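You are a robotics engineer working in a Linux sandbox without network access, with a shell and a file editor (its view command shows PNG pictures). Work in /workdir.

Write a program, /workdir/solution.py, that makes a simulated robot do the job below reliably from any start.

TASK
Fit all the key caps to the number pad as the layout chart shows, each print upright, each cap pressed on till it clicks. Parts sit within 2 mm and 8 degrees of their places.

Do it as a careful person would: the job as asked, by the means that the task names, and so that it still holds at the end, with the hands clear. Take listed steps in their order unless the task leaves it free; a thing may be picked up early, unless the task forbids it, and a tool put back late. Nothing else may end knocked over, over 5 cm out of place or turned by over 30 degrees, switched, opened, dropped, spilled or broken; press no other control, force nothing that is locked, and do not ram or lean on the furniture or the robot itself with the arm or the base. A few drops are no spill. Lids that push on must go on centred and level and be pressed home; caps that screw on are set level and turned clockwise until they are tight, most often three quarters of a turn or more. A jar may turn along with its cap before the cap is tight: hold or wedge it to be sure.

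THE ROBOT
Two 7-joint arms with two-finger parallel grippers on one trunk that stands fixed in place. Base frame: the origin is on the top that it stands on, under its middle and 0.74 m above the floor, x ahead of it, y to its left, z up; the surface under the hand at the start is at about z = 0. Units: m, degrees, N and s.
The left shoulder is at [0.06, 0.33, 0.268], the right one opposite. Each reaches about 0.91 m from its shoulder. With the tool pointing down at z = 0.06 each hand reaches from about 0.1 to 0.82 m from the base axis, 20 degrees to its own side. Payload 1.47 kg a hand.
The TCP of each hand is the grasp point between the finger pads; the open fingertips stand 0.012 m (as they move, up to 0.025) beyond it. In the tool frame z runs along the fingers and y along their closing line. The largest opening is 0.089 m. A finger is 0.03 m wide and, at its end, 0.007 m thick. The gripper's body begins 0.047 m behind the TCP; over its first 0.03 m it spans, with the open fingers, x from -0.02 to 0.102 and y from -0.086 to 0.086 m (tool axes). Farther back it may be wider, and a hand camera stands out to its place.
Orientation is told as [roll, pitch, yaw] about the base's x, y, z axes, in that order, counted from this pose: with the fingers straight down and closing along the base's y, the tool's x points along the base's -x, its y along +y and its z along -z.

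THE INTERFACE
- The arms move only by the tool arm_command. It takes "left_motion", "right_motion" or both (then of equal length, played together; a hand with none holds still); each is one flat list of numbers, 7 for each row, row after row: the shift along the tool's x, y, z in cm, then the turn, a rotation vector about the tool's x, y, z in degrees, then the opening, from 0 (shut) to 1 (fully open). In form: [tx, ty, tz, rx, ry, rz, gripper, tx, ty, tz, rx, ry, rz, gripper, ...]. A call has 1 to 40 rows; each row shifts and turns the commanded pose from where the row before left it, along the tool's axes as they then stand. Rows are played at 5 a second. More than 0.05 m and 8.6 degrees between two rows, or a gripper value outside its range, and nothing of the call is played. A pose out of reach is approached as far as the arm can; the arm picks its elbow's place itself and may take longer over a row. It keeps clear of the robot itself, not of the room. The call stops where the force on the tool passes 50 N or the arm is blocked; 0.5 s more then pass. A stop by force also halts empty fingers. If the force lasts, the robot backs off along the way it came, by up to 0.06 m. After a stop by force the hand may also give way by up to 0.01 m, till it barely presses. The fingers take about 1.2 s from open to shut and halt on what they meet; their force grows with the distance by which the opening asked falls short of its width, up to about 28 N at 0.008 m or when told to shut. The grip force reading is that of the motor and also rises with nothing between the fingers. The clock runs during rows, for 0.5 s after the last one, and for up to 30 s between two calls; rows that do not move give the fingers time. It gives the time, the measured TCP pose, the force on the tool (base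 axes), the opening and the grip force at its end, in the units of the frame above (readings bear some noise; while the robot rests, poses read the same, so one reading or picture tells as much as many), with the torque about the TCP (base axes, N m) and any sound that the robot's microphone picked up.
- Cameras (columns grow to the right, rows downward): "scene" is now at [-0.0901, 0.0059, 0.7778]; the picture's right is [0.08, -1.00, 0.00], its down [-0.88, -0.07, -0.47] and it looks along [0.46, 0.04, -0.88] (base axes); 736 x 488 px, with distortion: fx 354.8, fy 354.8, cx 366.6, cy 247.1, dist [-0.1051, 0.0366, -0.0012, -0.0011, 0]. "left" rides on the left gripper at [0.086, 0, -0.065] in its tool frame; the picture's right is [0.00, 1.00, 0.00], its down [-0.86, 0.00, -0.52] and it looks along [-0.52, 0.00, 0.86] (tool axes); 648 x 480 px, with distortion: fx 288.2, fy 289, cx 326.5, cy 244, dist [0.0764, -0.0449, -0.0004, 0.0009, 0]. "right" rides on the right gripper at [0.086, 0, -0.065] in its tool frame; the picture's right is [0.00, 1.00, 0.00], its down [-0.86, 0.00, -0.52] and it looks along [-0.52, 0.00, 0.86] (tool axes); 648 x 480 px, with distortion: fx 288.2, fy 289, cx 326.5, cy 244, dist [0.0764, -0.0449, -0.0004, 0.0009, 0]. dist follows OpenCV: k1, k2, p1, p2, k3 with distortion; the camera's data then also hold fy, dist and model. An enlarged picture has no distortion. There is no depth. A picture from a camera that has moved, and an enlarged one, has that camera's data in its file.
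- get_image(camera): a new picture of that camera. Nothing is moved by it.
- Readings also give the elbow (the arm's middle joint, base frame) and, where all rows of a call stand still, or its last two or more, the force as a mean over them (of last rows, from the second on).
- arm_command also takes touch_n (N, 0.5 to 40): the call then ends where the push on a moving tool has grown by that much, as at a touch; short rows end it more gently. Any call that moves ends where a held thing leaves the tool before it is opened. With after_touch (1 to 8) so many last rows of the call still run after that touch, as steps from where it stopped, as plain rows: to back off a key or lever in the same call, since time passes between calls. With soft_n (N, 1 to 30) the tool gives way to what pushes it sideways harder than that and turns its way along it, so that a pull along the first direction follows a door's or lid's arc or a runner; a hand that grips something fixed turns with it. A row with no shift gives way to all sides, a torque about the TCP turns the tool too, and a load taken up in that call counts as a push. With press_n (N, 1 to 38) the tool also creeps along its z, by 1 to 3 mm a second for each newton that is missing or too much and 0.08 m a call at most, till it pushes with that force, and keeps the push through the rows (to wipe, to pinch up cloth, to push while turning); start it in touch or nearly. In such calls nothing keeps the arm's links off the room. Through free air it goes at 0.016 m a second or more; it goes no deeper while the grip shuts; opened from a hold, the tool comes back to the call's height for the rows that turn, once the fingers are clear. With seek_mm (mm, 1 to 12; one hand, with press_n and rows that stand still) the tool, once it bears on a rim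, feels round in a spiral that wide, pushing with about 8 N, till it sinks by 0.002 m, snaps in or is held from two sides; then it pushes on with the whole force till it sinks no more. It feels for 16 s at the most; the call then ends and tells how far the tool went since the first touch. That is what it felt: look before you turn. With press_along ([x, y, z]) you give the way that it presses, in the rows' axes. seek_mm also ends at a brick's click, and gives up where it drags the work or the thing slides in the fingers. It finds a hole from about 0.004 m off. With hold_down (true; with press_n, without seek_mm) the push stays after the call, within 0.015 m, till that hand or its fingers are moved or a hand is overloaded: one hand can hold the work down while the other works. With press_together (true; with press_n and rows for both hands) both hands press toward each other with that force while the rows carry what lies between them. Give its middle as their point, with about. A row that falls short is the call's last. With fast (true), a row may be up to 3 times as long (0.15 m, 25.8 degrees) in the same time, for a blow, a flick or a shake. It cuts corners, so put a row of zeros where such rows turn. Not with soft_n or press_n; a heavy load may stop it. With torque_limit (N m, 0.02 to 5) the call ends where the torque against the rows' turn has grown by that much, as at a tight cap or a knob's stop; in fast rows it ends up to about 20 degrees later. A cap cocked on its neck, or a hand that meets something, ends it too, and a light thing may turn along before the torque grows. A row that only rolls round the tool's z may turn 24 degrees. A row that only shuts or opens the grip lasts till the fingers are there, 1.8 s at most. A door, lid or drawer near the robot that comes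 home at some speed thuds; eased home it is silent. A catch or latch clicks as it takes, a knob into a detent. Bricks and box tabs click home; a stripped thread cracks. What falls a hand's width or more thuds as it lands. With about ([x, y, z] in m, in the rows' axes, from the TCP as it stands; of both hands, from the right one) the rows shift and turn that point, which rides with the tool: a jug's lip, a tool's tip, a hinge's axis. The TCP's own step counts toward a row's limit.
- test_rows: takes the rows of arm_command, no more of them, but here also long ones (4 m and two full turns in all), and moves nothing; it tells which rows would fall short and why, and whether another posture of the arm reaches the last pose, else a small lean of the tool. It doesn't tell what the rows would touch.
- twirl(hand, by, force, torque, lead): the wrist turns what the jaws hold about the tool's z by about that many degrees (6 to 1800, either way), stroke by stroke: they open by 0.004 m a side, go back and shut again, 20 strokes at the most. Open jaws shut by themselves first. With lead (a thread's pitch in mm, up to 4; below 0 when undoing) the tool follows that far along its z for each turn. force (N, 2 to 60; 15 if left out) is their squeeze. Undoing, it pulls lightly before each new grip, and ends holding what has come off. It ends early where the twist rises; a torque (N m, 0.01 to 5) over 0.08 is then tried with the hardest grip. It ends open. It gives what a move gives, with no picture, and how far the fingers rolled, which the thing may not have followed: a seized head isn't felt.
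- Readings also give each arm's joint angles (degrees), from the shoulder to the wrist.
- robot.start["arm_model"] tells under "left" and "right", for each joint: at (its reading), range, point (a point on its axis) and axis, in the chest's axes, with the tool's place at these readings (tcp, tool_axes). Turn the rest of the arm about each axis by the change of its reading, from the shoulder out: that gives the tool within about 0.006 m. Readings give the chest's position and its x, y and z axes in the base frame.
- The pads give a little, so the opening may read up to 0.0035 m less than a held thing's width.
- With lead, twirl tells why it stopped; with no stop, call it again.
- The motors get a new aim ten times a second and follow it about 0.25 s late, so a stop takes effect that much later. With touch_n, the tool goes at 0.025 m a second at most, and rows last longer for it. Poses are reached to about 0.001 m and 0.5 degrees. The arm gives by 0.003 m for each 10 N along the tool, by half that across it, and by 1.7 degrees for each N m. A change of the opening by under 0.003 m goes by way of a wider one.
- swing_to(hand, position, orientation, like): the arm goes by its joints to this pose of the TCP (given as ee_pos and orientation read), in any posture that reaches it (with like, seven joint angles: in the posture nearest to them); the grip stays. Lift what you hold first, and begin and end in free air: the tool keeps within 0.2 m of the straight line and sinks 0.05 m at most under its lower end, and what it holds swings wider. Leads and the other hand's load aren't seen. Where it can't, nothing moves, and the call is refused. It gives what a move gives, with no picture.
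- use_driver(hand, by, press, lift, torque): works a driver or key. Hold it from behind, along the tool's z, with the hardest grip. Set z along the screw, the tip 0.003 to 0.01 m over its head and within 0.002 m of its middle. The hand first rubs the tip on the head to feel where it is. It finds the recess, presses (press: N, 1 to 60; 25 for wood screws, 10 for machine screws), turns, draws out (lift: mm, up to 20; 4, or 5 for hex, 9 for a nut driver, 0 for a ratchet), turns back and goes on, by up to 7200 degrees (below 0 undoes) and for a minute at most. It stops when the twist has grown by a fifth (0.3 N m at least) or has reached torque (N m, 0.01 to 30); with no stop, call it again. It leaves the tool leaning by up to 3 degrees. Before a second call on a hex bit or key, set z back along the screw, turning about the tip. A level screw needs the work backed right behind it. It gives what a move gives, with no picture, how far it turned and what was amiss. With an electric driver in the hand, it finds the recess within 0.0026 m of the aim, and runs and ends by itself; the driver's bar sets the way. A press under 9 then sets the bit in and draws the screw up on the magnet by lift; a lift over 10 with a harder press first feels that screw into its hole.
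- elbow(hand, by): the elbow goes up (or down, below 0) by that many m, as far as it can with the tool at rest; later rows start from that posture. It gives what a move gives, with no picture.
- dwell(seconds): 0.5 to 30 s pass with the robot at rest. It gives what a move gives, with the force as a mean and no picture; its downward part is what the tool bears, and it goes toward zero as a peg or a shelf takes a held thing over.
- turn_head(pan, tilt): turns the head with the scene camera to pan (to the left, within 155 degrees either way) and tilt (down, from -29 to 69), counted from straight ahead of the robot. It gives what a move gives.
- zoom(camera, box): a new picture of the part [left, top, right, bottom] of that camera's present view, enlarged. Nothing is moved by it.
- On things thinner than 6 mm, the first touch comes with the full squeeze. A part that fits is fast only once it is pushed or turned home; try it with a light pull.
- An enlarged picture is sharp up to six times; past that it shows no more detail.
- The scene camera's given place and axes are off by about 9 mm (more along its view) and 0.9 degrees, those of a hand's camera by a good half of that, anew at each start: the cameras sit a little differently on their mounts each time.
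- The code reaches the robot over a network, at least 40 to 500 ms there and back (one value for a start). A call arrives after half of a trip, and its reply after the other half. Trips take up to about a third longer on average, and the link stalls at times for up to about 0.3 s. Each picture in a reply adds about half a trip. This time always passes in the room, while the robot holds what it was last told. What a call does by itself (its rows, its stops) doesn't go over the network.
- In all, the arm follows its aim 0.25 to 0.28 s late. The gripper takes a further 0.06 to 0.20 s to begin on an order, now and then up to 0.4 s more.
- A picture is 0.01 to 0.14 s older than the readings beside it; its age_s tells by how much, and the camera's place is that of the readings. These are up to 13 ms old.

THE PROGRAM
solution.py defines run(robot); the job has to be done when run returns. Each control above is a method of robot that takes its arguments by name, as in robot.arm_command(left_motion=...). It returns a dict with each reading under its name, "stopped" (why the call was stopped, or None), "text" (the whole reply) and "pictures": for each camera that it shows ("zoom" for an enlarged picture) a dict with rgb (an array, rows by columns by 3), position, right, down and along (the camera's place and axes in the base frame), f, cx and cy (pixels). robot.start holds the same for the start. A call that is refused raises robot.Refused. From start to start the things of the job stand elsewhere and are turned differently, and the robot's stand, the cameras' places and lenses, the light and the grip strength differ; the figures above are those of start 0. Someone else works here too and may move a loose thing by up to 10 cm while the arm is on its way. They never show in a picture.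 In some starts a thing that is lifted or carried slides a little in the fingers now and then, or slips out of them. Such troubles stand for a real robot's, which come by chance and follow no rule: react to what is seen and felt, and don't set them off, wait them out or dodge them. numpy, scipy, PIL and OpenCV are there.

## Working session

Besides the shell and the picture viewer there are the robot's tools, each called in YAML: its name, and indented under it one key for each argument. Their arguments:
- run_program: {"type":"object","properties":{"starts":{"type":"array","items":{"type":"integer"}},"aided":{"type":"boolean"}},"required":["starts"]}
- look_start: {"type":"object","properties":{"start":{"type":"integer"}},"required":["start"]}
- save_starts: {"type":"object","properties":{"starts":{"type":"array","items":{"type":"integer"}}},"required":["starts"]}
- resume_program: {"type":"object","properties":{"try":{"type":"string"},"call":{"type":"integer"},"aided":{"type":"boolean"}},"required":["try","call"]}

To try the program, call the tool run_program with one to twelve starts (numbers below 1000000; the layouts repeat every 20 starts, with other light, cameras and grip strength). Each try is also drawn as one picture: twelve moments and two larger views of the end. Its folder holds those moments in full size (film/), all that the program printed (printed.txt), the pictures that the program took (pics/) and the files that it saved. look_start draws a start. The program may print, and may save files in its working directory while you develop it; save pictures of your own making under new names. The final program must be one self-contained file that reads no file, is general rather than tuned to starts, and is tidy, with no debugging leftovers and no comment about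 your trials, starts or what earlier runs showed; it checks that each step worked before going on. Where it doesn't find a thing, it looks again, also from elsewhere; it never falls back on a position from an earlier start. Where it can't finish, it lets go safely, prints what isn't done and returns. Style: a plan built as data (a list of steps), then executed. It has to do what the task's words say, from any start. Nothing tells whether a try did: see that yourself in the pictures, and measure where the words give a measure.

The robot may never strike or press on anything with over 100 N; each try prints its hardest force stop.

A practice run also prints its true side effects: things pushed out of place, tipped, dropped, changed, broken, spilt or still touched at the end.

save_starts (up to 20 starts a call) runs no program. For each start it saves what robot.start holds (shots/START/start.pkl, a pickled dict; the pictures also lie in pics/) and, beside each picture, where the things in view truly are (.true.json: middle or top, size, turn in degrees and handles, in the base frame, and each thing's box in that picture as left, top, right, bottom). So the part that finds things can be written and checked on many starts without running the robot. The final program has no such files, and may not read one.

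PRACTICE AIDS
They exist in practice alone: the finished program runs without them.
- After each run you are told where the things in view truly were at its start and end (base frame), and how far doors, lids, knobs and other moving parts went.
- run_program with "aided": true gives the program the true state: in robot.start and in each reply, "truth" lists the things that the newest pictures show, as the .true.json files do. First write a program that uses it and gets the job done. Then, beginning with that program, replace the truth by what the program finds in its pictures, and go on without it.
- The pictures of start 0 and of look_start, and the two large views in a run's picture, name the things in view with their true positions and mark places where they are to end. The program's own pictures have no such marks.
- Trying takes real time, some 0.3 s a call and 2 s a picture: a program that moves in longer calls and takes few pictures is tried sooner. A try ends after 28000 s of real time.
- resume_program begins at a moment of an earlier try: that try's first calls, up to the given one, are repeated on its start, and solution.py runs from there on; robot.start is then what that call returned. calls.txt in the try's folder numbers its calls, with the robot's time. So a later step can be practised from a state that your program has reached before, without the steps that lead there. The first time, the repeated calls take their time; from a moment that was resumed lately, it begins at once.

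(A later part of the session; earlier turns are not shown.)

run_program:
  starts: [731002,58204,912345,40006,277707,650008,123413,888815,30016,471217,96518,704419]

```text
start 731002: the program ran to its end; ended at 1100 s after 840 calls; force stops 1, the hardest at 50 N; side effects: none; picture: runs/030_start731002/film.png
truly, at the start (base frame, m): key cap middle [0.199, 0.156, 0.02], turned 42.0 degrees; key cap middle [0.393, 0.269, 0.02], turned 86.0 degrees; key cap middle [0.468, -0.004, 0.02], turned 67.0 degrees; key cap middle [0.352, 0.231, 0.02], turned 119.0 degrees; key cap middle [0.443, -0.258, 0.02], turned -112.0 degrees; key cap middle [0.485, 0.309, 0.02], turned 54.0 degrees; key cap middle [0.44, -0.136, 0.02], turned -100.0 degrees; key cap middle [0.262, 0.178, 0.02], turned -1.0 degrees; key cap middle [0.501, -0.174, 0.02], turned -120.0 degrees; key cap middle [0.206, -0.155, 0.02], turned -32.0 degrees; key cap middle [0.428, 0.288, 0.02], turned -105.0 degrees; key cap middle [0.461, 0.366, 0.02], turned -125.0 degrees; key cap middle [0.239, 0.045, 0.02], turned -30.0 degrees; key cap middle [0.271, -0.266, 0.02], turned -45.0 degrees; key cap middle [0.492, 0.092, 0.02], turned 69.0 degrees; key cap middle [0.192, -0.003, 0.02], turned 67.0 degrees
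truly, at the end (base frame, m): key cap middle [0.384, 0.079, 0.042], turned -90.0 degrees; key cap middle [0.384, 0.06, 0.042], turned -89.0 degrees; key cap middle [0.384, 0.041, 0.042], turned -91.0 degrees; key cap middle [0.384, 0.022, 0.042], turned -89.0 degrees; key cap middle [0.365, 0.079, 0.042], turned -90.0 degrees; key cap middle [0.365, 0.06, 0.042], turned -90.0 degrees; key cap middle [0.365, 0.041, 0.042], turned -90.0 degrees; key cap middle [0.355, 0.022, 0.042], turned -89.0 degrees; key cap middle [0.346, 0.079, 0.042], turned -90.0 degrees; key cap middle [0.346, 0.06, 0.042], turned -89.0 degrees; key cap middle [0.346, 0.041, 0.042], turned -90.0 degrees; key cap middle [0.327, 0.079, 0.042], turned -89.0 degrees; key cap middle [0.327, 0.06, 0.042], turned -90.0 degrees; key cap middle [0.327, 0.041, 0.042], turned -89.0 degrees; key cap middle [0.317, 0.022, 0.042], turned -87.0 degrees; key cap middle [0.308, 0.069, 0.042], turned -90.0 degrees
Step carry: the cap slipped out of the fingers.
Step carry: the cap slipped out of the fingers.
Step pick: the cap slipped out of the fingers.
Step let_go: the cap slipped out of the fingers.
Step carry: the cap has moved in the fingers.
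Step carry: the cap slipped out of the fingers.
Step pick: the fingers met something on their way to a cap.
Step carry: the cap slipped out of the fingers.
Step put_down: the cap slipped out of the fingers.
All caps are fitted and pressed home.

start 58204: the program ran to its end; ended at 997 s after 699 calls; force stops 0; side effects: none; picture: runs/030_start58204/film.png
truly, at the start (base frame, m): key cap middle [0.461, 0.28, 0.02], turned -36.0 degrees; key cap middle [0.436, 0.328, 0.02], turned 82.0 degrees; key cap middle [0.224, 0.308, 0.02], turned -5.0 degrees; key cap middle [0.401, 0.288, 0.02], turned -129.0 degrees; key cap middle [0.413, -0.156, 0.02], turned 97.0 degrees; key cap middle [0.272, 0.249, 0.02], turned 36.0 degrees; key cap middle [0.232, -0.01, 0.02], turned -51.0 degrees; key cap middle [0.148, 0.236, 0.006], turned -15.0 degrees; key cap middle [0.22, -0.064, 0.02], turned 34.0 degrees; key cap middle [0.493, 0.208, 0.02], turned 87.0 degrees; key cap middle [0.403, 0.394, 0.006], turned -64.0 degrees; key cap middle [0.243, 0.052, 0.02], turned -76.0 degrees; key cap middle [0.47, -0.023, 0.02], turned -124.0 degrees; key cap middle [0.294, -0.262, 0.02], turned -81.0 degrees; key cap middle [0.384, -0.308, 0.006], turned -100.0 degrees; key cap middle [0.451, -0.2, 0.02], turned -30.0 degrees
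truly, at the end (base frame, m): key cap middle [0.383, 0.079, 0.042], turned -89.0 degrees; key cap middle [0.383, 0.06, 0.042], turned -90.0 degrees; key cap middle [0.383, 0.041, 0.042], turned -91.0 degrees; key cap middle [0.383, 0.022, 0.042], turned -90.0 degrees; key cap middle [0.364, 0.079, 0.042], turned -90.0 degrees; key cap middle [0.364, 0.06, 0.042], turned -90.0 degrees; key cap middle [0.364, 0.041, 0.042], turned -90.0 degrees; key cap middle [0.355, 0.022, 0.042], turned -91.0 degrees; key cap middle [0.345, 0.079, 0.042], turned -89.0 degrees; key cap middle [0.345, 0.06, 0.042], turned -91.0 degrees; key cap middle [0.345, 0.041, 0.042], turned -89.0 degrees; key cap middle [0.326, 0.079, 0.042], turned -90.0 degrees; key cap middle [0.326, 0.06, 0.042], turned -91.0 degrees; key cap middle [0.326, 0.041, 0.043], turned -90.0 degrees; key cap middle [0.317, 0.022, 0.042], turned -90.0 degrees; key cap middle [0.307, 0.069, 0.042], turned -89.0 degrees
Step carry: the cap slipped out of the fingers.
Step inspect_pad: no loose cap can be made out on the pad at x = 0.380, y = 0.039.
Step carry: the cap slipped out of the fingers.
All caps are fitted and pressed home.

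start 912345: the program ran to its end; ended at 771 s after 577 calls; force stops 0; side effects: none; picture: runs/030_start912345/film.png
truly, at the start (base frame, m): key cap middle [0.217, 0.273, 0.02], turned -9.0 degrees; key cap middle [0.196, -0.03, 0.02], turned 162.0 degrees; key cap middle [0.248, -0.1, 0.02], turned -31.0 degrees; key cap middle [0.392, 0.125, 0.02], turned 172.0 degrees; key cap middle [0.424, -0.208, 0.02], turned -76.0 degrees; key cap middle [0.409, 0.225, 0.02], turned -105.0 degrees; key cap middle [0.491, -0.18, 0.02], turned 47.0 degrees; key cap middle [0.327, 0.192, 0.02], turned -162.0 degrees; key cap middle [0.485, -0.328, 0.02], turned 45.0 degrees; key cap middle [0.491, 0.12, 0.02], turned 42.0 degrees; key cap middle [0.495, 0.203, 0.02], turned 158.0 degrees; key cap middle [0.261, 0.1, 0.02], turned -79.0 degrees; key cap middle [0.189, 0.038, 0.02], turned -159.0 degrees; key cap middle [0.439, -0.029, 0.02], turned -136.0 degrees; key cap middle [0.382, -0.182, 0.02], turned 137.0 degrees; key cap middle [0.382, -0.253, 0.02], turned -48.0 degrees
truly, at the end (base frame, m): key cap middle [0.384, -0.022, 0.042], turned -90.0 degrees; key cap middle [0.384, -0.041, 0.042], turned -89.0 degrees; key cap middle [0.384, -0.06, 0.042], turned -90.0 degrees; key cap middle [0.384, -0.079, 0.043], turned -89.0 degrees; key cap middle [0.365, -0.022, 0.042], turned -89.0 degrees; key cap middle [0.365, -0.041, 0.042], turned -90.0 degrees; key cap middle [0.365, -0.06, 0.042], turned -90.0 degrees; key cap middle [0.355, -0.079, 0.042], turned -90.0 degrees; key cap middle [0.346, -0.022, 0.042], turned -91.0 degrees; key cap middle [0.346, -0.041, 0.042], turned -90.0 degrees; key cap middle [0.346, -0.06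, 0.043], turned -90.0 degrees; key cap middle [0.327, -0.022, 0.042], turned -90.0 degrees; key cap middle [0.327, -0.041, 0.042], turned -90.0 degrees; key cap middle [0.327, -0.06, 0.042], turned -90.0 degrees; key cap middle [0.317, -0.079, 0.042], turned -91.0 degrees; key cap middle [0.308, -0.031, 0.042], turned -89.0 degrees
Step pick: the fingers shut to 0 mm, not on the cap's 18 mm.
Step pick: the fingers met something on their way to a cap.
Step carry: the cap has moved in the fingers.
All caps are fitted and pressed home.

start 40006: the program ran to its end; ended at 810 s after 543 calls; force stops 0; side effects: none; picture: runs/030_start40006/film.png
truly, at the start (base frame, m): key cap middle [0.205, 0.188, 0.02], turned -9.0 degrees; key cap middle [0.302, 0.325, 0.02], turned -117.0 degrees; key cap middle [0.222, 0.022, 0.02], turned 121.0 degrees; key cap middle [0.25, 0.23, 0.02], turned 54.0 degrees; key cap middle [0.382, -0.255, 0.02], turned -35.0 degrees; key cap middle [0.483, 0.331, 0.02], turned -79.0 degrees; key cap middle [0.389, -0.158, 0.02], turned -82.0 degrees; key cap middle [0.278, -0.104, 0.02], turned -67.0 degrees; key cap middle [0.21, -0.162, 0.02], turned 3.0 degrees; key cap middle [0.221, -0.039, 0.02], turned -75.0 degrees; key cap middle [0.449, -0.004, 0.02], turned 160.0 degrees; key cap middle [0.213, 0.084, 0.02], turned 149.0 degrees; key cap middle [0.182, -0.016, 0.02], turned 76.0 degrees; key cap middle [0.181, 0.137, 0.02], turned -145.0 degrees; key cap middle [0.303, -0.315, 0.006], turned 100.0 degrees; key cap middle [0.188, -0.247, 0.02], turned -26.0 degrees
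truly, at the end (base frame, m): key cap middle [0.384, 0.079, 0.042], turned -90.0 degrees; key cap middle [0.384, 0.059, 0.042], turned -90.0 degrees; key cap middle [0.384, 0.04, 0.042], turned -90.0 degrees; key cap middle [0.384, 0.021, 0.042], turned -90.0 degrees; key cap middle [0.365, 0.079, 0.042], turned -90.0 degrees; key cap middle [0.365, 0.06, 0.042], turned -90.0 degrees; key cap middle [0.365, 0.04, 0.042], turned -89.0 degrees; key cap middle [0.355, 0.021, 0.042], turned -91.0 degrees; key cap middle [0.346, 0.079, 0.042], turned -93.0 degrees; key cap middle [0.346, 0.06, 0.042], turned -90.0 degrees; key cap middle [0.346, 0.04, 0.042], turned -90.0 degrees; key cap middle [0.327, 0.079, 0.042], turned -90.0 degrees; key cap middle [0.327, 0.06, 0.042], turned -90.0 degrees; key cap middle [0.327, 0.04, 0.042], turned -90.0 degrees; key cap middle [0.317, 0.021, 0.042], turned -89.0 degrees; key cap middle [0.308, 0.069, 0.042], turned -90.0 degrees
Step carry: the cap has moved in the fingers.
All caps are fitted and pressed home.

start 277707: the program ran to its end; ended at 857 s after 677 calls; force stops 0; side effects: none; picture: runs/030_start277707/film.png
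truly, at the start (base frame, m): key cap middle [0.473, 0.079, 0.02], turned -147.0 degrees; key cap middle [0.166, -0.055, 0.006], turned -136.0 degrees; key cap middle [0.314, 0.166, 0.02], turned -105.0 degrees; key cap middle [0.372, 0.022, 0.02], turned -95.0 degrees; key cap middle [0.492, -0.248, 0.02], turned -86.0 degrees; key cap middle [0.151, 0.083, 0.006], turned 85.0 degrees; key cap middle [0.262, -0.368, 0.02], turned -104.0 degrees; key cap middle [0.426, -0.141, 0.02], turned 70.0 degrees; key cap middle [0.438, -0.296, 0.02], turned -150.0 degrees; key cap middle [0.364, 0.239, 0.02], turned -100.0 degrees; key cap middle [0.292, 0.248, 0.02], turned 133.0 degrees; key cap middle [0.406, 0.158, 0.02], turned 100.0 degrees; key cap middle [0.366, 0.092, 0.02], turned 45.0 degrees; key cap middle [0.299, -0.33, 0.02], turned -96.0 degrees; key cap middle [0.469, -0.369, 0.02], turned 132.0 degrees; key cap middle [0.395, -0.394, 0.014], turned -90.0 degrees
truly, at the end (base frame, m): key cap middle [0.384, -0.022, 0.042], turned -90.0 degrees; key cap middle [0.384, -0.041, 0.042], turned -90.0 degrees; key cap middle [0.384, -0.06, 0.042], turned -91.0 degrees; key cap middle [0.384, -0.079, 0.042], turned -90.0 degrees; key cap middle [0.365, -0.022, 0.042], turned -89.0 degrees; key cap middle [0.365, -0.041, 0.042], turned -90.0 degrees; key cap middle [0.365, -0.06, 0.042], turned -90.0 degrees; key cap middle [0.355, -0.079, 0.042], turned -90.0 degrees; key cap middle [0.346, -0.022, 0.042], turned -88.0 degrees; key cap middle [0.346, -0.041, 0.042], turned -90.0 degrees; key cap middle [0.346, -0.06, 0.042], turned -91.0 degrees; key cap middle [0.327, -0.022, 0.042], turned -90.0 degrees; key cap middle [0.327, -0.041, 0.042], turned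 -90.0 degrees; key cap middle [0.327, -0.06, 0.042], turned -90.0 degrees; key cap middle [0.317, -0.079, 0.042], turned -90.0 degrees; key cap middle [0.307, -0.031, 0.043], turned -90.0 degrees
Step inspect: no cap lies at x = 0.372, y = 0.022 now.
Step inspect: no cap lies at x = 0.372, y = 0.022 now.
Step carry: the cap has moved in the fingers.
Step carry: the cap slipped out of the fingers.
Step carry: the cap slipped out of the fingers.
Step put_down: the cap slipped out of the fingers.
Step let_go: the cap slipped out of the fingers.
All caps are fitted and pressed home.

start 650008: the program ran to its end; ended at 778 s after 567 calls; force stops 0; side effects: none; picture: runs/030_start650008/film.png
truly, at the start (base frame, m): key cap middle [0.346, 0.259, 0.02], turned -138.0 degrees; key cap middle [0.481, 0.104, 0.02], turned 34.0 degrees; key cap middle [0.497, 0.214, 0.02], turned -37.0 degrees; key cap middle [0.205, 0.234, 0.02], turned 84.0 degrees; key cap middle [0.233, -0.229, 0.02], turned -68.0 degrees; key cap middle [0.159, 0.117, 0.008], turned 122.0 degrees; key cap middle [0.385, -0.19, 0.02], turned -12.0 degrees; key cap middle [0.367, 0.339, 0.02], turned 125.0 degrees; key cap middle [0.484, 0.026, 0.02], turned -110.0 degrees; key cap middle [0.502, -0.108, 0.02], turned -131.0 degrees; key cap middle [0.24, 0.198, 0.02], turned 90.0 degrees; key cap middle [0.267, 0.372, 0.02], turned -93.0 degrees; key cap middle [0.22, -0.004, 0.02], turned 154.0 degrees; key cap middle [0.484, -0.234, 0.02], turned 57.0 degrees; key cap middle [0.353, -0.272, 0.02], turned -13.0 degrees; key cap middle [0.395, -0.073, 0.02], turned 10.0 degrees
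truly, at the end (base frame, m): key cap middle [0.384, 0.078, 0.042], turned -93.0 degrees; key cap middle [0.384, 0.059, 0.042], turned -90.0 degrees; key cap middle [0.384, 0.04, 0.042], turned -90.0 degrees; key cap middle [0.384, 0.021, 0.042], turned -90.0 degrees; key cap middle [0.365, 0.078, 0.042], turned -90.0 degrees; key cap middle [0.365, 0.059, 0.042], turned -90.0 degrees; key cap middle [0.365, 0.04, 0.042], turned -90.0 degrees; key cap middle [0.355, 0.021, 0.042], turned -90.0 degrees; key cap middle [0.346, 0.078, 0.042], turned -90.0 degrees; key cap middle [0.346, 0.059, 0.042], turned -90.0 degrees; key cap middle [0.346, 0.04, 0.042], turned -90.0 degrees; key cap middle [0.327, 0.078, 0.042], turned -89.0 degrees; key cap middle [0.327, 0.059, 0.042], turned -88.0 degrees; key cap middle [0.327, 0.04, 0.042], turned -90.0 degrees; key cap middle [0.317, 0.021, 0.042], turned -90.0 degrees; key cap middle [0.308, 0.069, 0.042], turned -90.0 degrees
Step carry: the cap slipped out of the fingers.
Step carry: the cap slipped out of the fingers.
All caps are fitted and pressed home.

start 123413: the program ran to its end; ended at 935 s after 598 calls; force stops 0; side effects: none; picture: runs/030_start123413/film.png
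truly, at the start (base frame, m): key cap middle [0.249, 0.236, 0.02], turned 73.0 degrees; key cap middle [0.452, 0.268, 0.02], turned -136.0 degrees; key cap middle [0.379, 0.028, 0.02], turned 49.0 degrees; key cap middle [0.49, 0.12, 0.02], turned 97.0 degrees; key cap middle [0.161, -0.218, 0.008], turned -135.0 degrees; key cap middle [0.182, -0.061, 0.02], turned 130.0 degrees; key cap middle [0.347, -0.122, 0.02], turned 131.0 degrees; key cap middle [0.252, 0.295, 0.006], turned -77.0 degrees; key cap middle [0.462, -0.374, 0.02], turned -169.0 degrees; key cap middle [0.453, -0.214, 0.02], turned 59.0 degrees; key cap middle [0.492, 0.18, 0.02], turned 175.0 degrees; key cap middle [0.244, -0.01, 0.02], turned -100.0 degrees; key cap middle [0.213, 0.064, 0.02], turned -100.0 degrees; key cap middle [0.227, -0.188, 0.02], turned 100.0 degrees; key cap middle [0.483, 0.003, 0.02], turned 43.0 degrees; key cap middle [0.367, -0.216, 0.02], turned -17.0 degrees
truly, at the end (base frame, m): key cap middle [0.384, -0.022, 0.042], turned -90.0 degrees; key cap middle [0.384, -0.041, 0.042], turned -89.0 degrees; key cap middle [0.384, -0.06, 0.042], turned -90.0 degrees; key cap middle [0.384, -0.079, 0.042], turned -90.0 degrees; key cap middle [0.365, -0.022, 0.042], turned -90.0 degrees; key cap middle [0.365, -0.041, 0.043], turned -89.0 degrees; key cap middle [0.365, -0.06, 0.042], turned -90.0 degrees; key cap middle [0.355, -0.079, 0.042], turned -90.0 degrees; key cap middle [0.346, -0.022, 0.042], turned -89.0 degrees; key cap middle [0.346, -0.041, 0.042], turned -92.0 degrees; key cap middle [0.346, -0.06, 0.042], turned -89.0 degrees; key cap middle [0.327, -0.022, 0.042], turned -90.0 degrees; key cap middle [0.327, -0.041, 0.042], turned -90.0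 degrees; key cap middle [0.327, -0.06, 0.042], turned -90.0 degrees; key cap middle [0.317, -0.079, 0.042], turned -90.0 degrees; key cap middle [0.308, -0.031, 0.042], turned -91.0 degrees
Step carry: the cap slipped out of the fingers.
Step carry: the cap slipped out of the fingers.
All caps are fitted and pressed home.

start 888815: the program ran to its end; ended at 1052 s after 770 calls; force stops 0; side effects: none; picture: runs/030_start888815/film.png
truly, at the start (base frame, m): key cap middle [0.492, 0.064, 0.02], turned -40.0 degrees; key cap middle [0.458, 0.162, 0.02], turned 69.0 degrees; key cap middle [0.363, 0.311, 0.02], turned -81.0 degrees; key cap middle [0.404, 0.192, 0.02], turned 131.0 degrees; key cap middle [0.288, 0.123, 0.02], turned -43.0 degrees; key cap middle [0.382, -0.049, 0.02], turned -5.0 degrees; key cap middle [0.281, -0.248, 0.02], turned -68.0 degrees; key cap middle [0.431, -0.097, 0.02], turned -41.0 degrees; key cap middle [0.325, -0.054, 0.02], turned -53.0 degrees; key cap middle [0.222, 0.083, 0.02], turned 47.0 degrees; key cap middle [0.446, 0.308, 0.02], turned -28.0 degrees; key cap middle [0.5, 0.183, 0.02], turned -159.0 degrees; key cap middle [0.17, -0.093, 0.006], turned 97.0 degrees; key cap middle [0.502, -0.155, 0.02], turned -148.0 degrees; key cap middle [0.492, -0.065, 0.02], turned -164.0 degrees; key cap middle [0.215, -0.042, 0.02], turned -48.0 degrees
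truly, at the end (base frame, m): key cap middle [0.384, 0.079, 0.042], turned -90.0 degrees; key cap middle [0.384, 0.06, 0.042], turned -90.0 degrees; key cap middle [0.384, 0.041, 0.042], turned -90.0 degrees; key cap middle [0.384, 0.022, 0.042], turned -90.0 degrees; key cap middle [0.365, 0.079, 0.042], turned -90.0 degrees; key cap middle [0.365, 0.06, 0.042], turned -90.0 degrees; key cap middle [0.365, 0.041, 0.042], turned -90.0 degrees; key cap middle [0.355, 0.022, 0.042], turned -90.0 degrees; key cap middle [0.346, 0.079, 0.042], turned -92.0 degrees; key cap middle [0.346, 0.06, 0.042], turned -90.0 degrees; key cap middle [0.346, 0.041, 0.042], turned -90.0 degrees; key cap middle [0.327, 0.079, 0.042], turned -90.0 degrees; key cap middle [0.327, 0.06, 0.042], turned -90.0 degrees; key cap middle [0.327, 0.041, 0.042], turned -91.0 degrees; key cap middle [0.317, 0.022, 0.042], turned -90.0 degrees; key cap middle [0.308, 0.07, 0.042], turned -90.0 degrees
Step carry: the cap slipped out of the fingers.
Step carry: the cap slipped out of the fingers.
Step inspect: no cap lies at x = 0.345, y = -0.066 now.
Step put_down: the cap slipped out of the fingers.
Step carry: the cap slipped out of the fingers.
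Step carry: the cap has moved in the fingers.
All caps are fitted and pressed home.

start 30016: the program ran to its end; ended at 875 s after 657 calls; force stops 0; side effects: none; picture: runs/030_start30016/film.png
truly, at the start (base frame, m): key cap middle [0.414, 0.005, 0.02], turned -75.0 degrees; key cap middle [0.335, 0.366, 0.02], turned 49.0 degrees; key cap middle [0.2, -0.061, 0.02], turned -56.0 degrees; key cap middle [0.312, 0.323, 0.02], turned 171.0 degrees; key cap middle [0.202, -0.27, 0.02], turned 133.0 degrees; key cap middle [0.119, 0.028, 0.006], turned 2.0 degrees; key cap middle [0.396, -0.095, 0.02], turned 164.0 degrees; key cap middle [0.42, 0.324, 0.02], turned 126.0 degrees; key cap middle [0.429, -0.198, 0.02], turned 75.0 degrees; key cap middle [0.377, -0.054, 0.02], turned -76.0 degrees; key cap middle [0.313, 0.203, 0.02], turned 20.0 degrees; key cap middle [0.279, 0.401, 0.008], turned 118.0 degrees; key cap middle [0.139, 0.123, 0.02], turned -146.0 degrees; key cap middle [0.382, 0.053, 0.02], turned -106.0 degrees; key cap middle [0.309, -0.054, 0.02], turned 51.0 degrees; key cap middle [0.116, -0.101, 0.008], turned -83.0 degrees
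truly, at the end (base frame, m): key cap middle [0.333, 0.079, 0.042], turned -90.0 degrees; key cap middle [0.333, 0.06, 0.042], turned -89.0 degrees; key cap middle [0.333, 0.041, 0.042], turned -88.0 degrees; key cap middle [0.334, 0.022, 0.042], turned -91.0 degrees; key cap middle [0.314, 0.079, 0.042], turned -90.0 degrees; key cap middle [0.314, 0.06, 0.042], turned -89.0 degrees; key cap middle [0.314, 0.041, 0.042], turned -90.0 degrees; key cap middle [0.305, 0.022, 0.042], turned -91.0 degrees; key cap middle [0.295, 0.079, 0.042], turned -90.0 degrees; key cap middle [0.295, 0.06, 0.042], turned -91.0 degrees; key cap middle [0.295, 0.041, 0.042], turned -89.0 degrees; key cap middle [0.276, 0.079, 0.042], turned -90.0 degrees; key cap middle [0.276, 0.06, 0.042], turned -90.0 degrees; key cap middle [0.276, 0.041, 0.042], turned -90.0 degrees; key cap middle [0.267, 0.021, 0.042], turned -90.0 degrees; key cap middle [0.257, 0.069, 0.042], turned -89.0 degrees
Step pick: the fingers shut to 0 mm, not on the cap's 18 mm.
Step seat: the cap slipped out of the fingers.
Step let_go: the cap slipped out of the fingers.
Step put_down: the cap slipped out of the fingers.
Step carry: the cap slipped out of the fingers.
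All caps are fitted and pressed home.

start 471217: the program ran to its end; ended at 944 s after 605 calls; force stops 0; side effects: none; picture: runs/030_start471217/film.png
truly, at the start (base frame, m): key cap middle [0.268, 0.271, 0.02], turned -34.0 degrees; key cap middle [0.227, 0.153, 0.02], turned 9.0 degrees; key cap middle [0.163, -0.028, 0.006], turned -144.0 degrees; key cap middle [0.182, -0.087, 0.02], turned -114.0 degrees; key cap middle [0.483, -0.149, 0.02], turned 156.0 degrees; key cap middle [0.198, 0.212, 0.02], turned -172.0 degrees; key cap middle [0.383, -0.241, 0.02], turned 176.0 degrees; key cap middle [0.361, 0.263, 0.02], turned 90.0 degrees; key cap middle [0.436, 0.044, 0.02], turned 48.0 degrees; key cap middle [0.498, 0.074, 0.02], turned -122.0 degrees; key cap middle [0.444, 0.131, 0.02], turned 111.0 degrees; key cap middle [0.181, 0.178, 0.02], turned -111.0 degrees; key cap middle [0.221, -0.19, 0.02], turned 136.0 degrees; key cap middle [0.388, -0.394, 0.008], turned -155.0 degrees; key cap middle [0.254, -0.124, 0.02], turned 2.0 degrees; key cap middle [0.492, -0.193, 0.02], turned -143.0 degrees
truly, at the end (base frame, m): key cap middle [0.384, -0.021, 0.042], turned -91.0 degrees; key cap middle [0.384, -0.04, 0.042], turned -90.0 degrees; key cap middle [0.384, -0.059, 0.042], turned -90.0 degrees; key cap middle [0.384, -0.078, 0.042], turned -90.0 degrees; key cap middle [0.365, -0.021, 0.042], turned -90.0 degrees; key cap middle [0.365, -0.04, 0.042], turned -89.0 degrees; key cap middle [0.365, -0.059, 0.042], turned -90.0 degrees; key cap middle [0.355, -0.078, 0.042], turned -89.0 degrees; key cap middle [0.346, -0.021, 0.042], turned -90.0 degrees; key cap middle [0.346, -0.04, 0.042], turned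 -89.0 degrees; key cap middle [0.346, -0.059, 0.042], turned -90.0 degrees; key cap middle [0.326, -0.021, 0.042], turned -89.0 degrees; key cap middle [0.326, -0.04, 0.042], turned -89.0 degrees; key cap middle [0.327, -0.059, 0.042], turned -92.0 degrees; key cap middle [0.317, -0.078, 0.042], turned -90.0 degrees; key cap middle [0.307, -0.031, 0.042], turned -91.0 degrees
Step pick: the fingers shut to 0 mm, not on the cap's 18 mm.
Step pick: the fingers met something on their way to a cap.
Step pick: the fingers met something on their way to a cap.
All caps are fitted and pressed home.

start 96518: the program ran to its end; ended at 1097 s after 729 calls; force stops 0; side effects: none; picture: runs/030_start96518/film.png
truly, at the start (base frame, m): key cap middle [0.325, 0.136, 0.02], turned -63.0 degrees; key cap middle [0.316, -0.043, 0.02], turned 119.0 degrees; key cap middle [0.366, 0.163, 0.02], turned -150.0 degrees; key cap middle [0.215, 0.308, 0.02], turned -1.0 degrees; key cap middle [0.48, -0.11, 0.02], turned -78.0 degrees; key cap middle [0.28, 0.351, 0.02], turned -41.0 degrees; key cap middle [0.267, -0.02, 0.02], turned 82.0 degrees; key cap middle [0.171, 0.096, 0.016], turned 80.0 degrees; key cap middle [0.466, 0.044, 0.02], turned -147.0 degrees; key cap middle [0.401, 0.217, 0.02], turned 67.0 degrees; key cap middle [0.216, 0.005, 0.02], turned 87.0 degrees; key cap middle [0.423, 0.37, 0.02], turned -166.0 degrees; key cap middle [0.221, 0.091, 0.02], turned 157.0 degrees; key cap middle [0.339, -0.205, 0.02], turned -34.0 degrees; key cap middle [0.208, -0.236, 0.02], turned -56.0 degrees; key cap middle [0.286, -0.273, 0.02], turned 141.0 degrees
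truly, at the end (base frame, m): key cap middle [0.383, 0.079, 0.042], turned -90.0 degrees; key cap middle [0.383, 0.059, 0.042], turned -89.0 degrees; key cap middle [0.383, 0.04, 0.042], turned -91.0 degrees; key cap middle [0.383, 0.021, 0.042], turned -90.0 degrees; key cap middle [0.364, 0.078, 0.042], turned -90.0 degrees; key cap middle [0.364, 0.059, 0.042], turned -90.0 degrees; key cap middle [0.364, 0.04, 0.042], turned -88.0 degrees; key cap middle [0.355, 0.021, 0.042], turned -90.0 degrees; key cap middle [0.345, 0.078, 0.042], turned -90.0 degrees; key cap middle [0.345, 0.059, 0.042], turned -90.0 degrees; key cap middle [0.345, 0.04, 0.042], turned -90.0 degrees; key cap middle [0.326, 0.078, 0.042], turned -90.0 degrees; key cap middle [0.326, 0.059, 0.042], turned -91.0 degrees; key cap middle [0.326, 0.04, 0.042], turned -90.0 degrees; key cap middle [0.316, 0.021, 0.042], turned -91.0 degrees; key cap middle [0.307, 0.069, 0.042], turned -90.0 degrees
Step carry: the cap slipped out of the fingers.
Step carry: the cap slipped out of the fingers.
Step carry: the cap slipped out of the fingers.
Step check_seat: the cap doesn't sit square on the key in row 3, column 3.
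Step pick: the fingers shut to 0 mm, not on the cap's 37 mm.
Step seat: the cap slipped out of the fingers.
Step carry: the cap slipped out of the fingers.
All caps are fitted and pressed home.

start 704419: the program ran to its end; ended at 953 s after 676 calls; force stops 0; side effects: none; picture: runs/030_start704419/film.png
truly, at the start (base frame, m): key cap middle [0.203, 0.211, 0.02], turned -4.0 degrees; key cap middle [0.399, 0.293, 0.006], turned 175.0 degrees; key cap middle [0.382, 0.196, 0.02], turned -30.0 degrees; key cap middle [0.437, 0.215, 0.02], turned 89.0 degrees; key cap middle [0.345, -0.399, 0.008], turned -93.0 degrees; key cap middle [0.262, 0.228, 0.02], turned 125.0 degrees; key cap middle [0.225, -0.117, 0.02], turned -126.0 degrees; key cap middle [0.479, -0.077, 0.02], turned -138.0 degrees; key cap middle [0.384, -0.189, 0.02], turned 33.0 degrees; key cap middle [0.172, -0.19, 0.008], turned -1.0 degrees; key cap middle [0.209, -0.045, 0.02], turned -152.0 degrees; key cap middle [0.249, 0.276, 0.02], turned -159.0 degrees; key cap middle [0.201, 0.11, 0.02], turned 26.0 degrees; key cap middle [0.489, -0.008, 0.02], turned 93.0 degrees; key cap middle [0.278, -0.377, 0.02], turned -52.0 degrees; key cap middle [0.301, -0.294, 0.02], turned 129.0 degrees
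truly, at the end (base frame, m): key cap middle [0.384, -0.021, 0.042], turned -91.0 degrees; key cap middle [0.384, -0.04, 0.042], turned -92.0 degrees; key cap middle [0.384, -0.059, 0.042], turned -90.0 degrees; key cap middle [0.384, -0.078, 0.042], turned -90.0 degrees; key cap middle [0.365, -0.021, 0.042], turned -90.0 degrees; key cap middle [0.365, -0.04, 0.042], turned -90.0 degrees; key cap middle [0.365, -0.059, 0.042], turned -90.0 degrees; key cap middle [0.355, -0.078, 0.042], turned -90.0 degrees; key cap middle [0.346, -0.021, 0.042], turned -91.0 degrees; key cap middle [0.346, -0.04, 0.042], turned -89.0 degrees; key cap middle [0.346, -0.059, 0.042], turned -90.0 degrees; key cap middle [0.327, -0.021, 0.042], turned -90.0 degrees; key cap middle [0.327, -0.04, 0.042], turned -90.0 degrees; key cap middle [0.327, -0.059, 0.042], turned -88.0 degrees; key cap middle [0.317, -0.078, 0.042], turned -90.0 degrees; key cap middle [0.308, -0.031, 0.042], turned -90.0 degrees
Step park: it found no way there; nothing moved.
Step pick: the fingers met something on their way to a cap.
Step pick: the fingers shut to 0 mm, not on the cap's 18 mm.
Step carry: the cap has moved in the fingers.
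All caps are fitted and pressed home.
```

```bash
cd /workdir && ls runs | tail -20 && cmp solution.py dev/final_candidate1.py && echo same && ls runs/030_start731002 && ls runs/030_start731002/pics | tail -20 && ls runs/030_start731002/film && cat dev/lib.py
```

```text
029_start440
029_start441
029_start443
029_start449
029_start450
029_start451
029_start452
029_start454
030_start123413
030_start277707
030_start30016
030_start40006
030_start471217
030_start58204
030_start650008
030_start704419
030_start731002
030_start888815
030_start912345
030_start96518
same
calls.txt
film
film.png
pics
printed.txt
solution.py
834_zoom.json
834_zoom.png
844_zoom.json
844_zoom.png
851_zoom.json
851_zoom.png
855_zoom.json
855_zoom.png
865_zoom.json
865_zoom.png
872_zoom.json
872_zoom.png
880_zoom.json
880_zoom.png
889_zoom.json
889_zoom.png
898_zoom.json
898_zoom.png
899_zoom.json
899_zoom.png
00_0s.png
01_43s.png
02_91s.png
03_132s.png
04_185s.png
05_259s.png
06_399s.png
07_549s.png
08_679s.png
09_794s.png
10_979s.png
11_1100s.png
import sys,glob,pickle,time,os
for f in sorted(glob.glob('/workdir/src/p*.py')): exec(compile(open(f).read(),f,'exec'))
np.set_printoptions(suppress=True,linewidth=170,precision=2)
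R0=np.diag([-1.,1.,-1.])
RC=np.array([[0,1,0],[-np.cos(np.radians(CAMERA_LEAN)),0,-np.sin(np.radians(CAMERA_LEAN))],[-np.sin(np.radians(CAMERA_LEAN)),0,np.cos(np.radians(CAMERA_LEAN))]]).T
def mk(v):
    p=v['pic']; c=np.array([p['cx'],p['cy']])
    if v['cam']=='scene': return View(p['rgb'],p['f'],c,np.array(p['position']),np.array([p['right'],p['down'],p['along']]).T)
    h=v['cam']; P=np.array(v['r'][h+'_ee_pos']); R=Rotation.from_euler('xyz',v['r'][h+'_orientation'],degrees=True).as_matrix()@R0
    return View(p['rgb'],p['f'],c,P+R@CAMERA_PLACE,R@RC)
def sheet(ims,n,w,path='v/a.png'):
    h=w*ims[0].shape[0]//ims[0].shape[1]
    ims=[cv2.resize(np.clip(i,0,255).astype(np.uint8),(w,h),interpolation=cv2.INTER_AREA) for i in ims]
    while len(ims)%n: ims.append(ims[0]*0)
    cv2.imwrite(path,np.vstack([np.hstack(ims[i:i+n]) for i in range(0,len(ims),n)])[:,:,::-1])
def draw(view,cap,img=None,col=(0,255,0)):
    im=np.ascontiguousarray(np.clip(view.rgb if img is None else img,0,255).astype(np.uint8))
    f=cap.facing(view); P=view.pixels(cap.world(cap.shape.corners))
    for a,b,f1,f2 in EDGES:
        if max(f[f1],f[f2])>0: cv2.line(im,tuple(np.rint(P[a]*16).astype(int)),tuple(np.rint(P[b]*16).astype(int)),col,1,cv2.LINE_AA,4)
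    return im
def text(im,s,y=22,sc=0.7): cv2.putText(im,s,(4,y),0,sc,(255,255,0),2); return im
def capviews():
    C=pickle.load(open('dev/cal.pkl','rb')); out=[]
    for d in sorted(C):
        V=pickle.load(open(d+'/views.pkl','rb'))
        for v in V:
            if v['tag']=='cap' and not (d[-3:]=='100' and v['cam']=='left'):
                t=min(v['truth'] or [v['t']],key=lambda t:np.hypot(*(np.array(t['centre'][:2])-v['t']['centre'][:2])))
                if np.hypot(*(np.array(t['centre'][:2])-v['t']['centre'][:2]))>0.003: continue
                out.append((d[-3:],v['i'],mk(v).moved(C[d][v['cam']]),v['t'],v))
    return out
def chart0():
    import json
    rgb=cv2.imread('runs/003_start0/pics/005_zoom.png')[:,:,::-1].copy(); j=json.load(open('runs/003_start0/pics/005_zoom.json')); j['rgb']=rgb
    return Chart(mk(dict(pic=j,cam='scene')),chart_homography(rgb))
def kept(run):
    K=pickle.load(open(run+'/kept.pkl','rb')); Z=sorted(glob.glob(run+'/pics/*_zoom.png'),key=lambda f:int(os.path.basename(f).split('_')[0]))
    import json
    F=[json.load(open(z[:-3]+'json')) for z in Z]
    for k in K:
        c=[i for i in range(min(k['n']+1,len(Z))) if abs(F[i]['f']-k['view'][0])<0.02 and abs(F[i]['cx']-k['view'][1][0])<0.02 and abs(F[i]['cy']-k['view'][1][1])<0.02]
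        k['file']=Z[c[-1]] if c else None
    return K
def kv(k): return View(cv2.imread(k['file'])[:,:,::-1].copy(),*k['view'])
def ktable(K):
    k=[k for k in K if k['tag']=='chart'][0]; return Table(Pad(**k['pad']),Block(**k['mat']),Chart(kv(k),k['mapping']))
def note(*a): print(*a)
class _U(pickle.Unpickler):
    def persistent_load(s, p): return globals()[p[1]] if p[0] == "g" else None if p[0] == "r" else np.load(p[1])
def state(run,n):
    return _U(open(glob.glob('runs/%s/states/*_%d.pkl'%(run,n))[0],'rb')).load()
Chart.last=''
def keep(*a,**k): pass
```

```bash
cd /workdir && cat > dev/endsheet.py <<'E'
import sys,glob,os,cv2,numpy as np
ds=sorted(glob.glob('runs/%s_start*'%sys.argv[1]))
ims=[]
for d in ds:
    Z=sorted(glob.glob(d+'/pics/*_zoom.png'),key=lambda f:int(os.path.basename(f).split('_')[0]))
    for z in Z[-int(sys.argv[2]):][:1]:
        im=cv2.imread(z); im=cv2.resize(im,(600,int(600*im.shape[0]/im.shape[1])),interpolation=cv2.INTER_AREA)
        c=np.zeros((450,600,3),np.uint8); h=min(450,im.shape[0]); c[:h]=im[:h]
        cv2.putText(c,d.split('start')[1]+' '+os.path.basename(z),(4,22),0,0.7,(0,255,255),2); ims.append(c)
while len(ims)%3: ims.append(ims[0]*0)
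cv2.imwrite('v/a.png',np.vstack([np.hstack(ims[i:i+3]) for i in range(0,len(ims),3)]))
E
python dev/endsheet.py 030 1; tail -8 runs/030_start731002/calls.txt
```

```text
833 1088.8 s arm_command
834 1091.7 s arm_command
835 1092.5 s arm_command
836 1092.5 s test_rows
837 1093.7 s arm_command
838 1096.2 s swing_to
839 1096.2 s zoom
840 1099.6 s zoom
```

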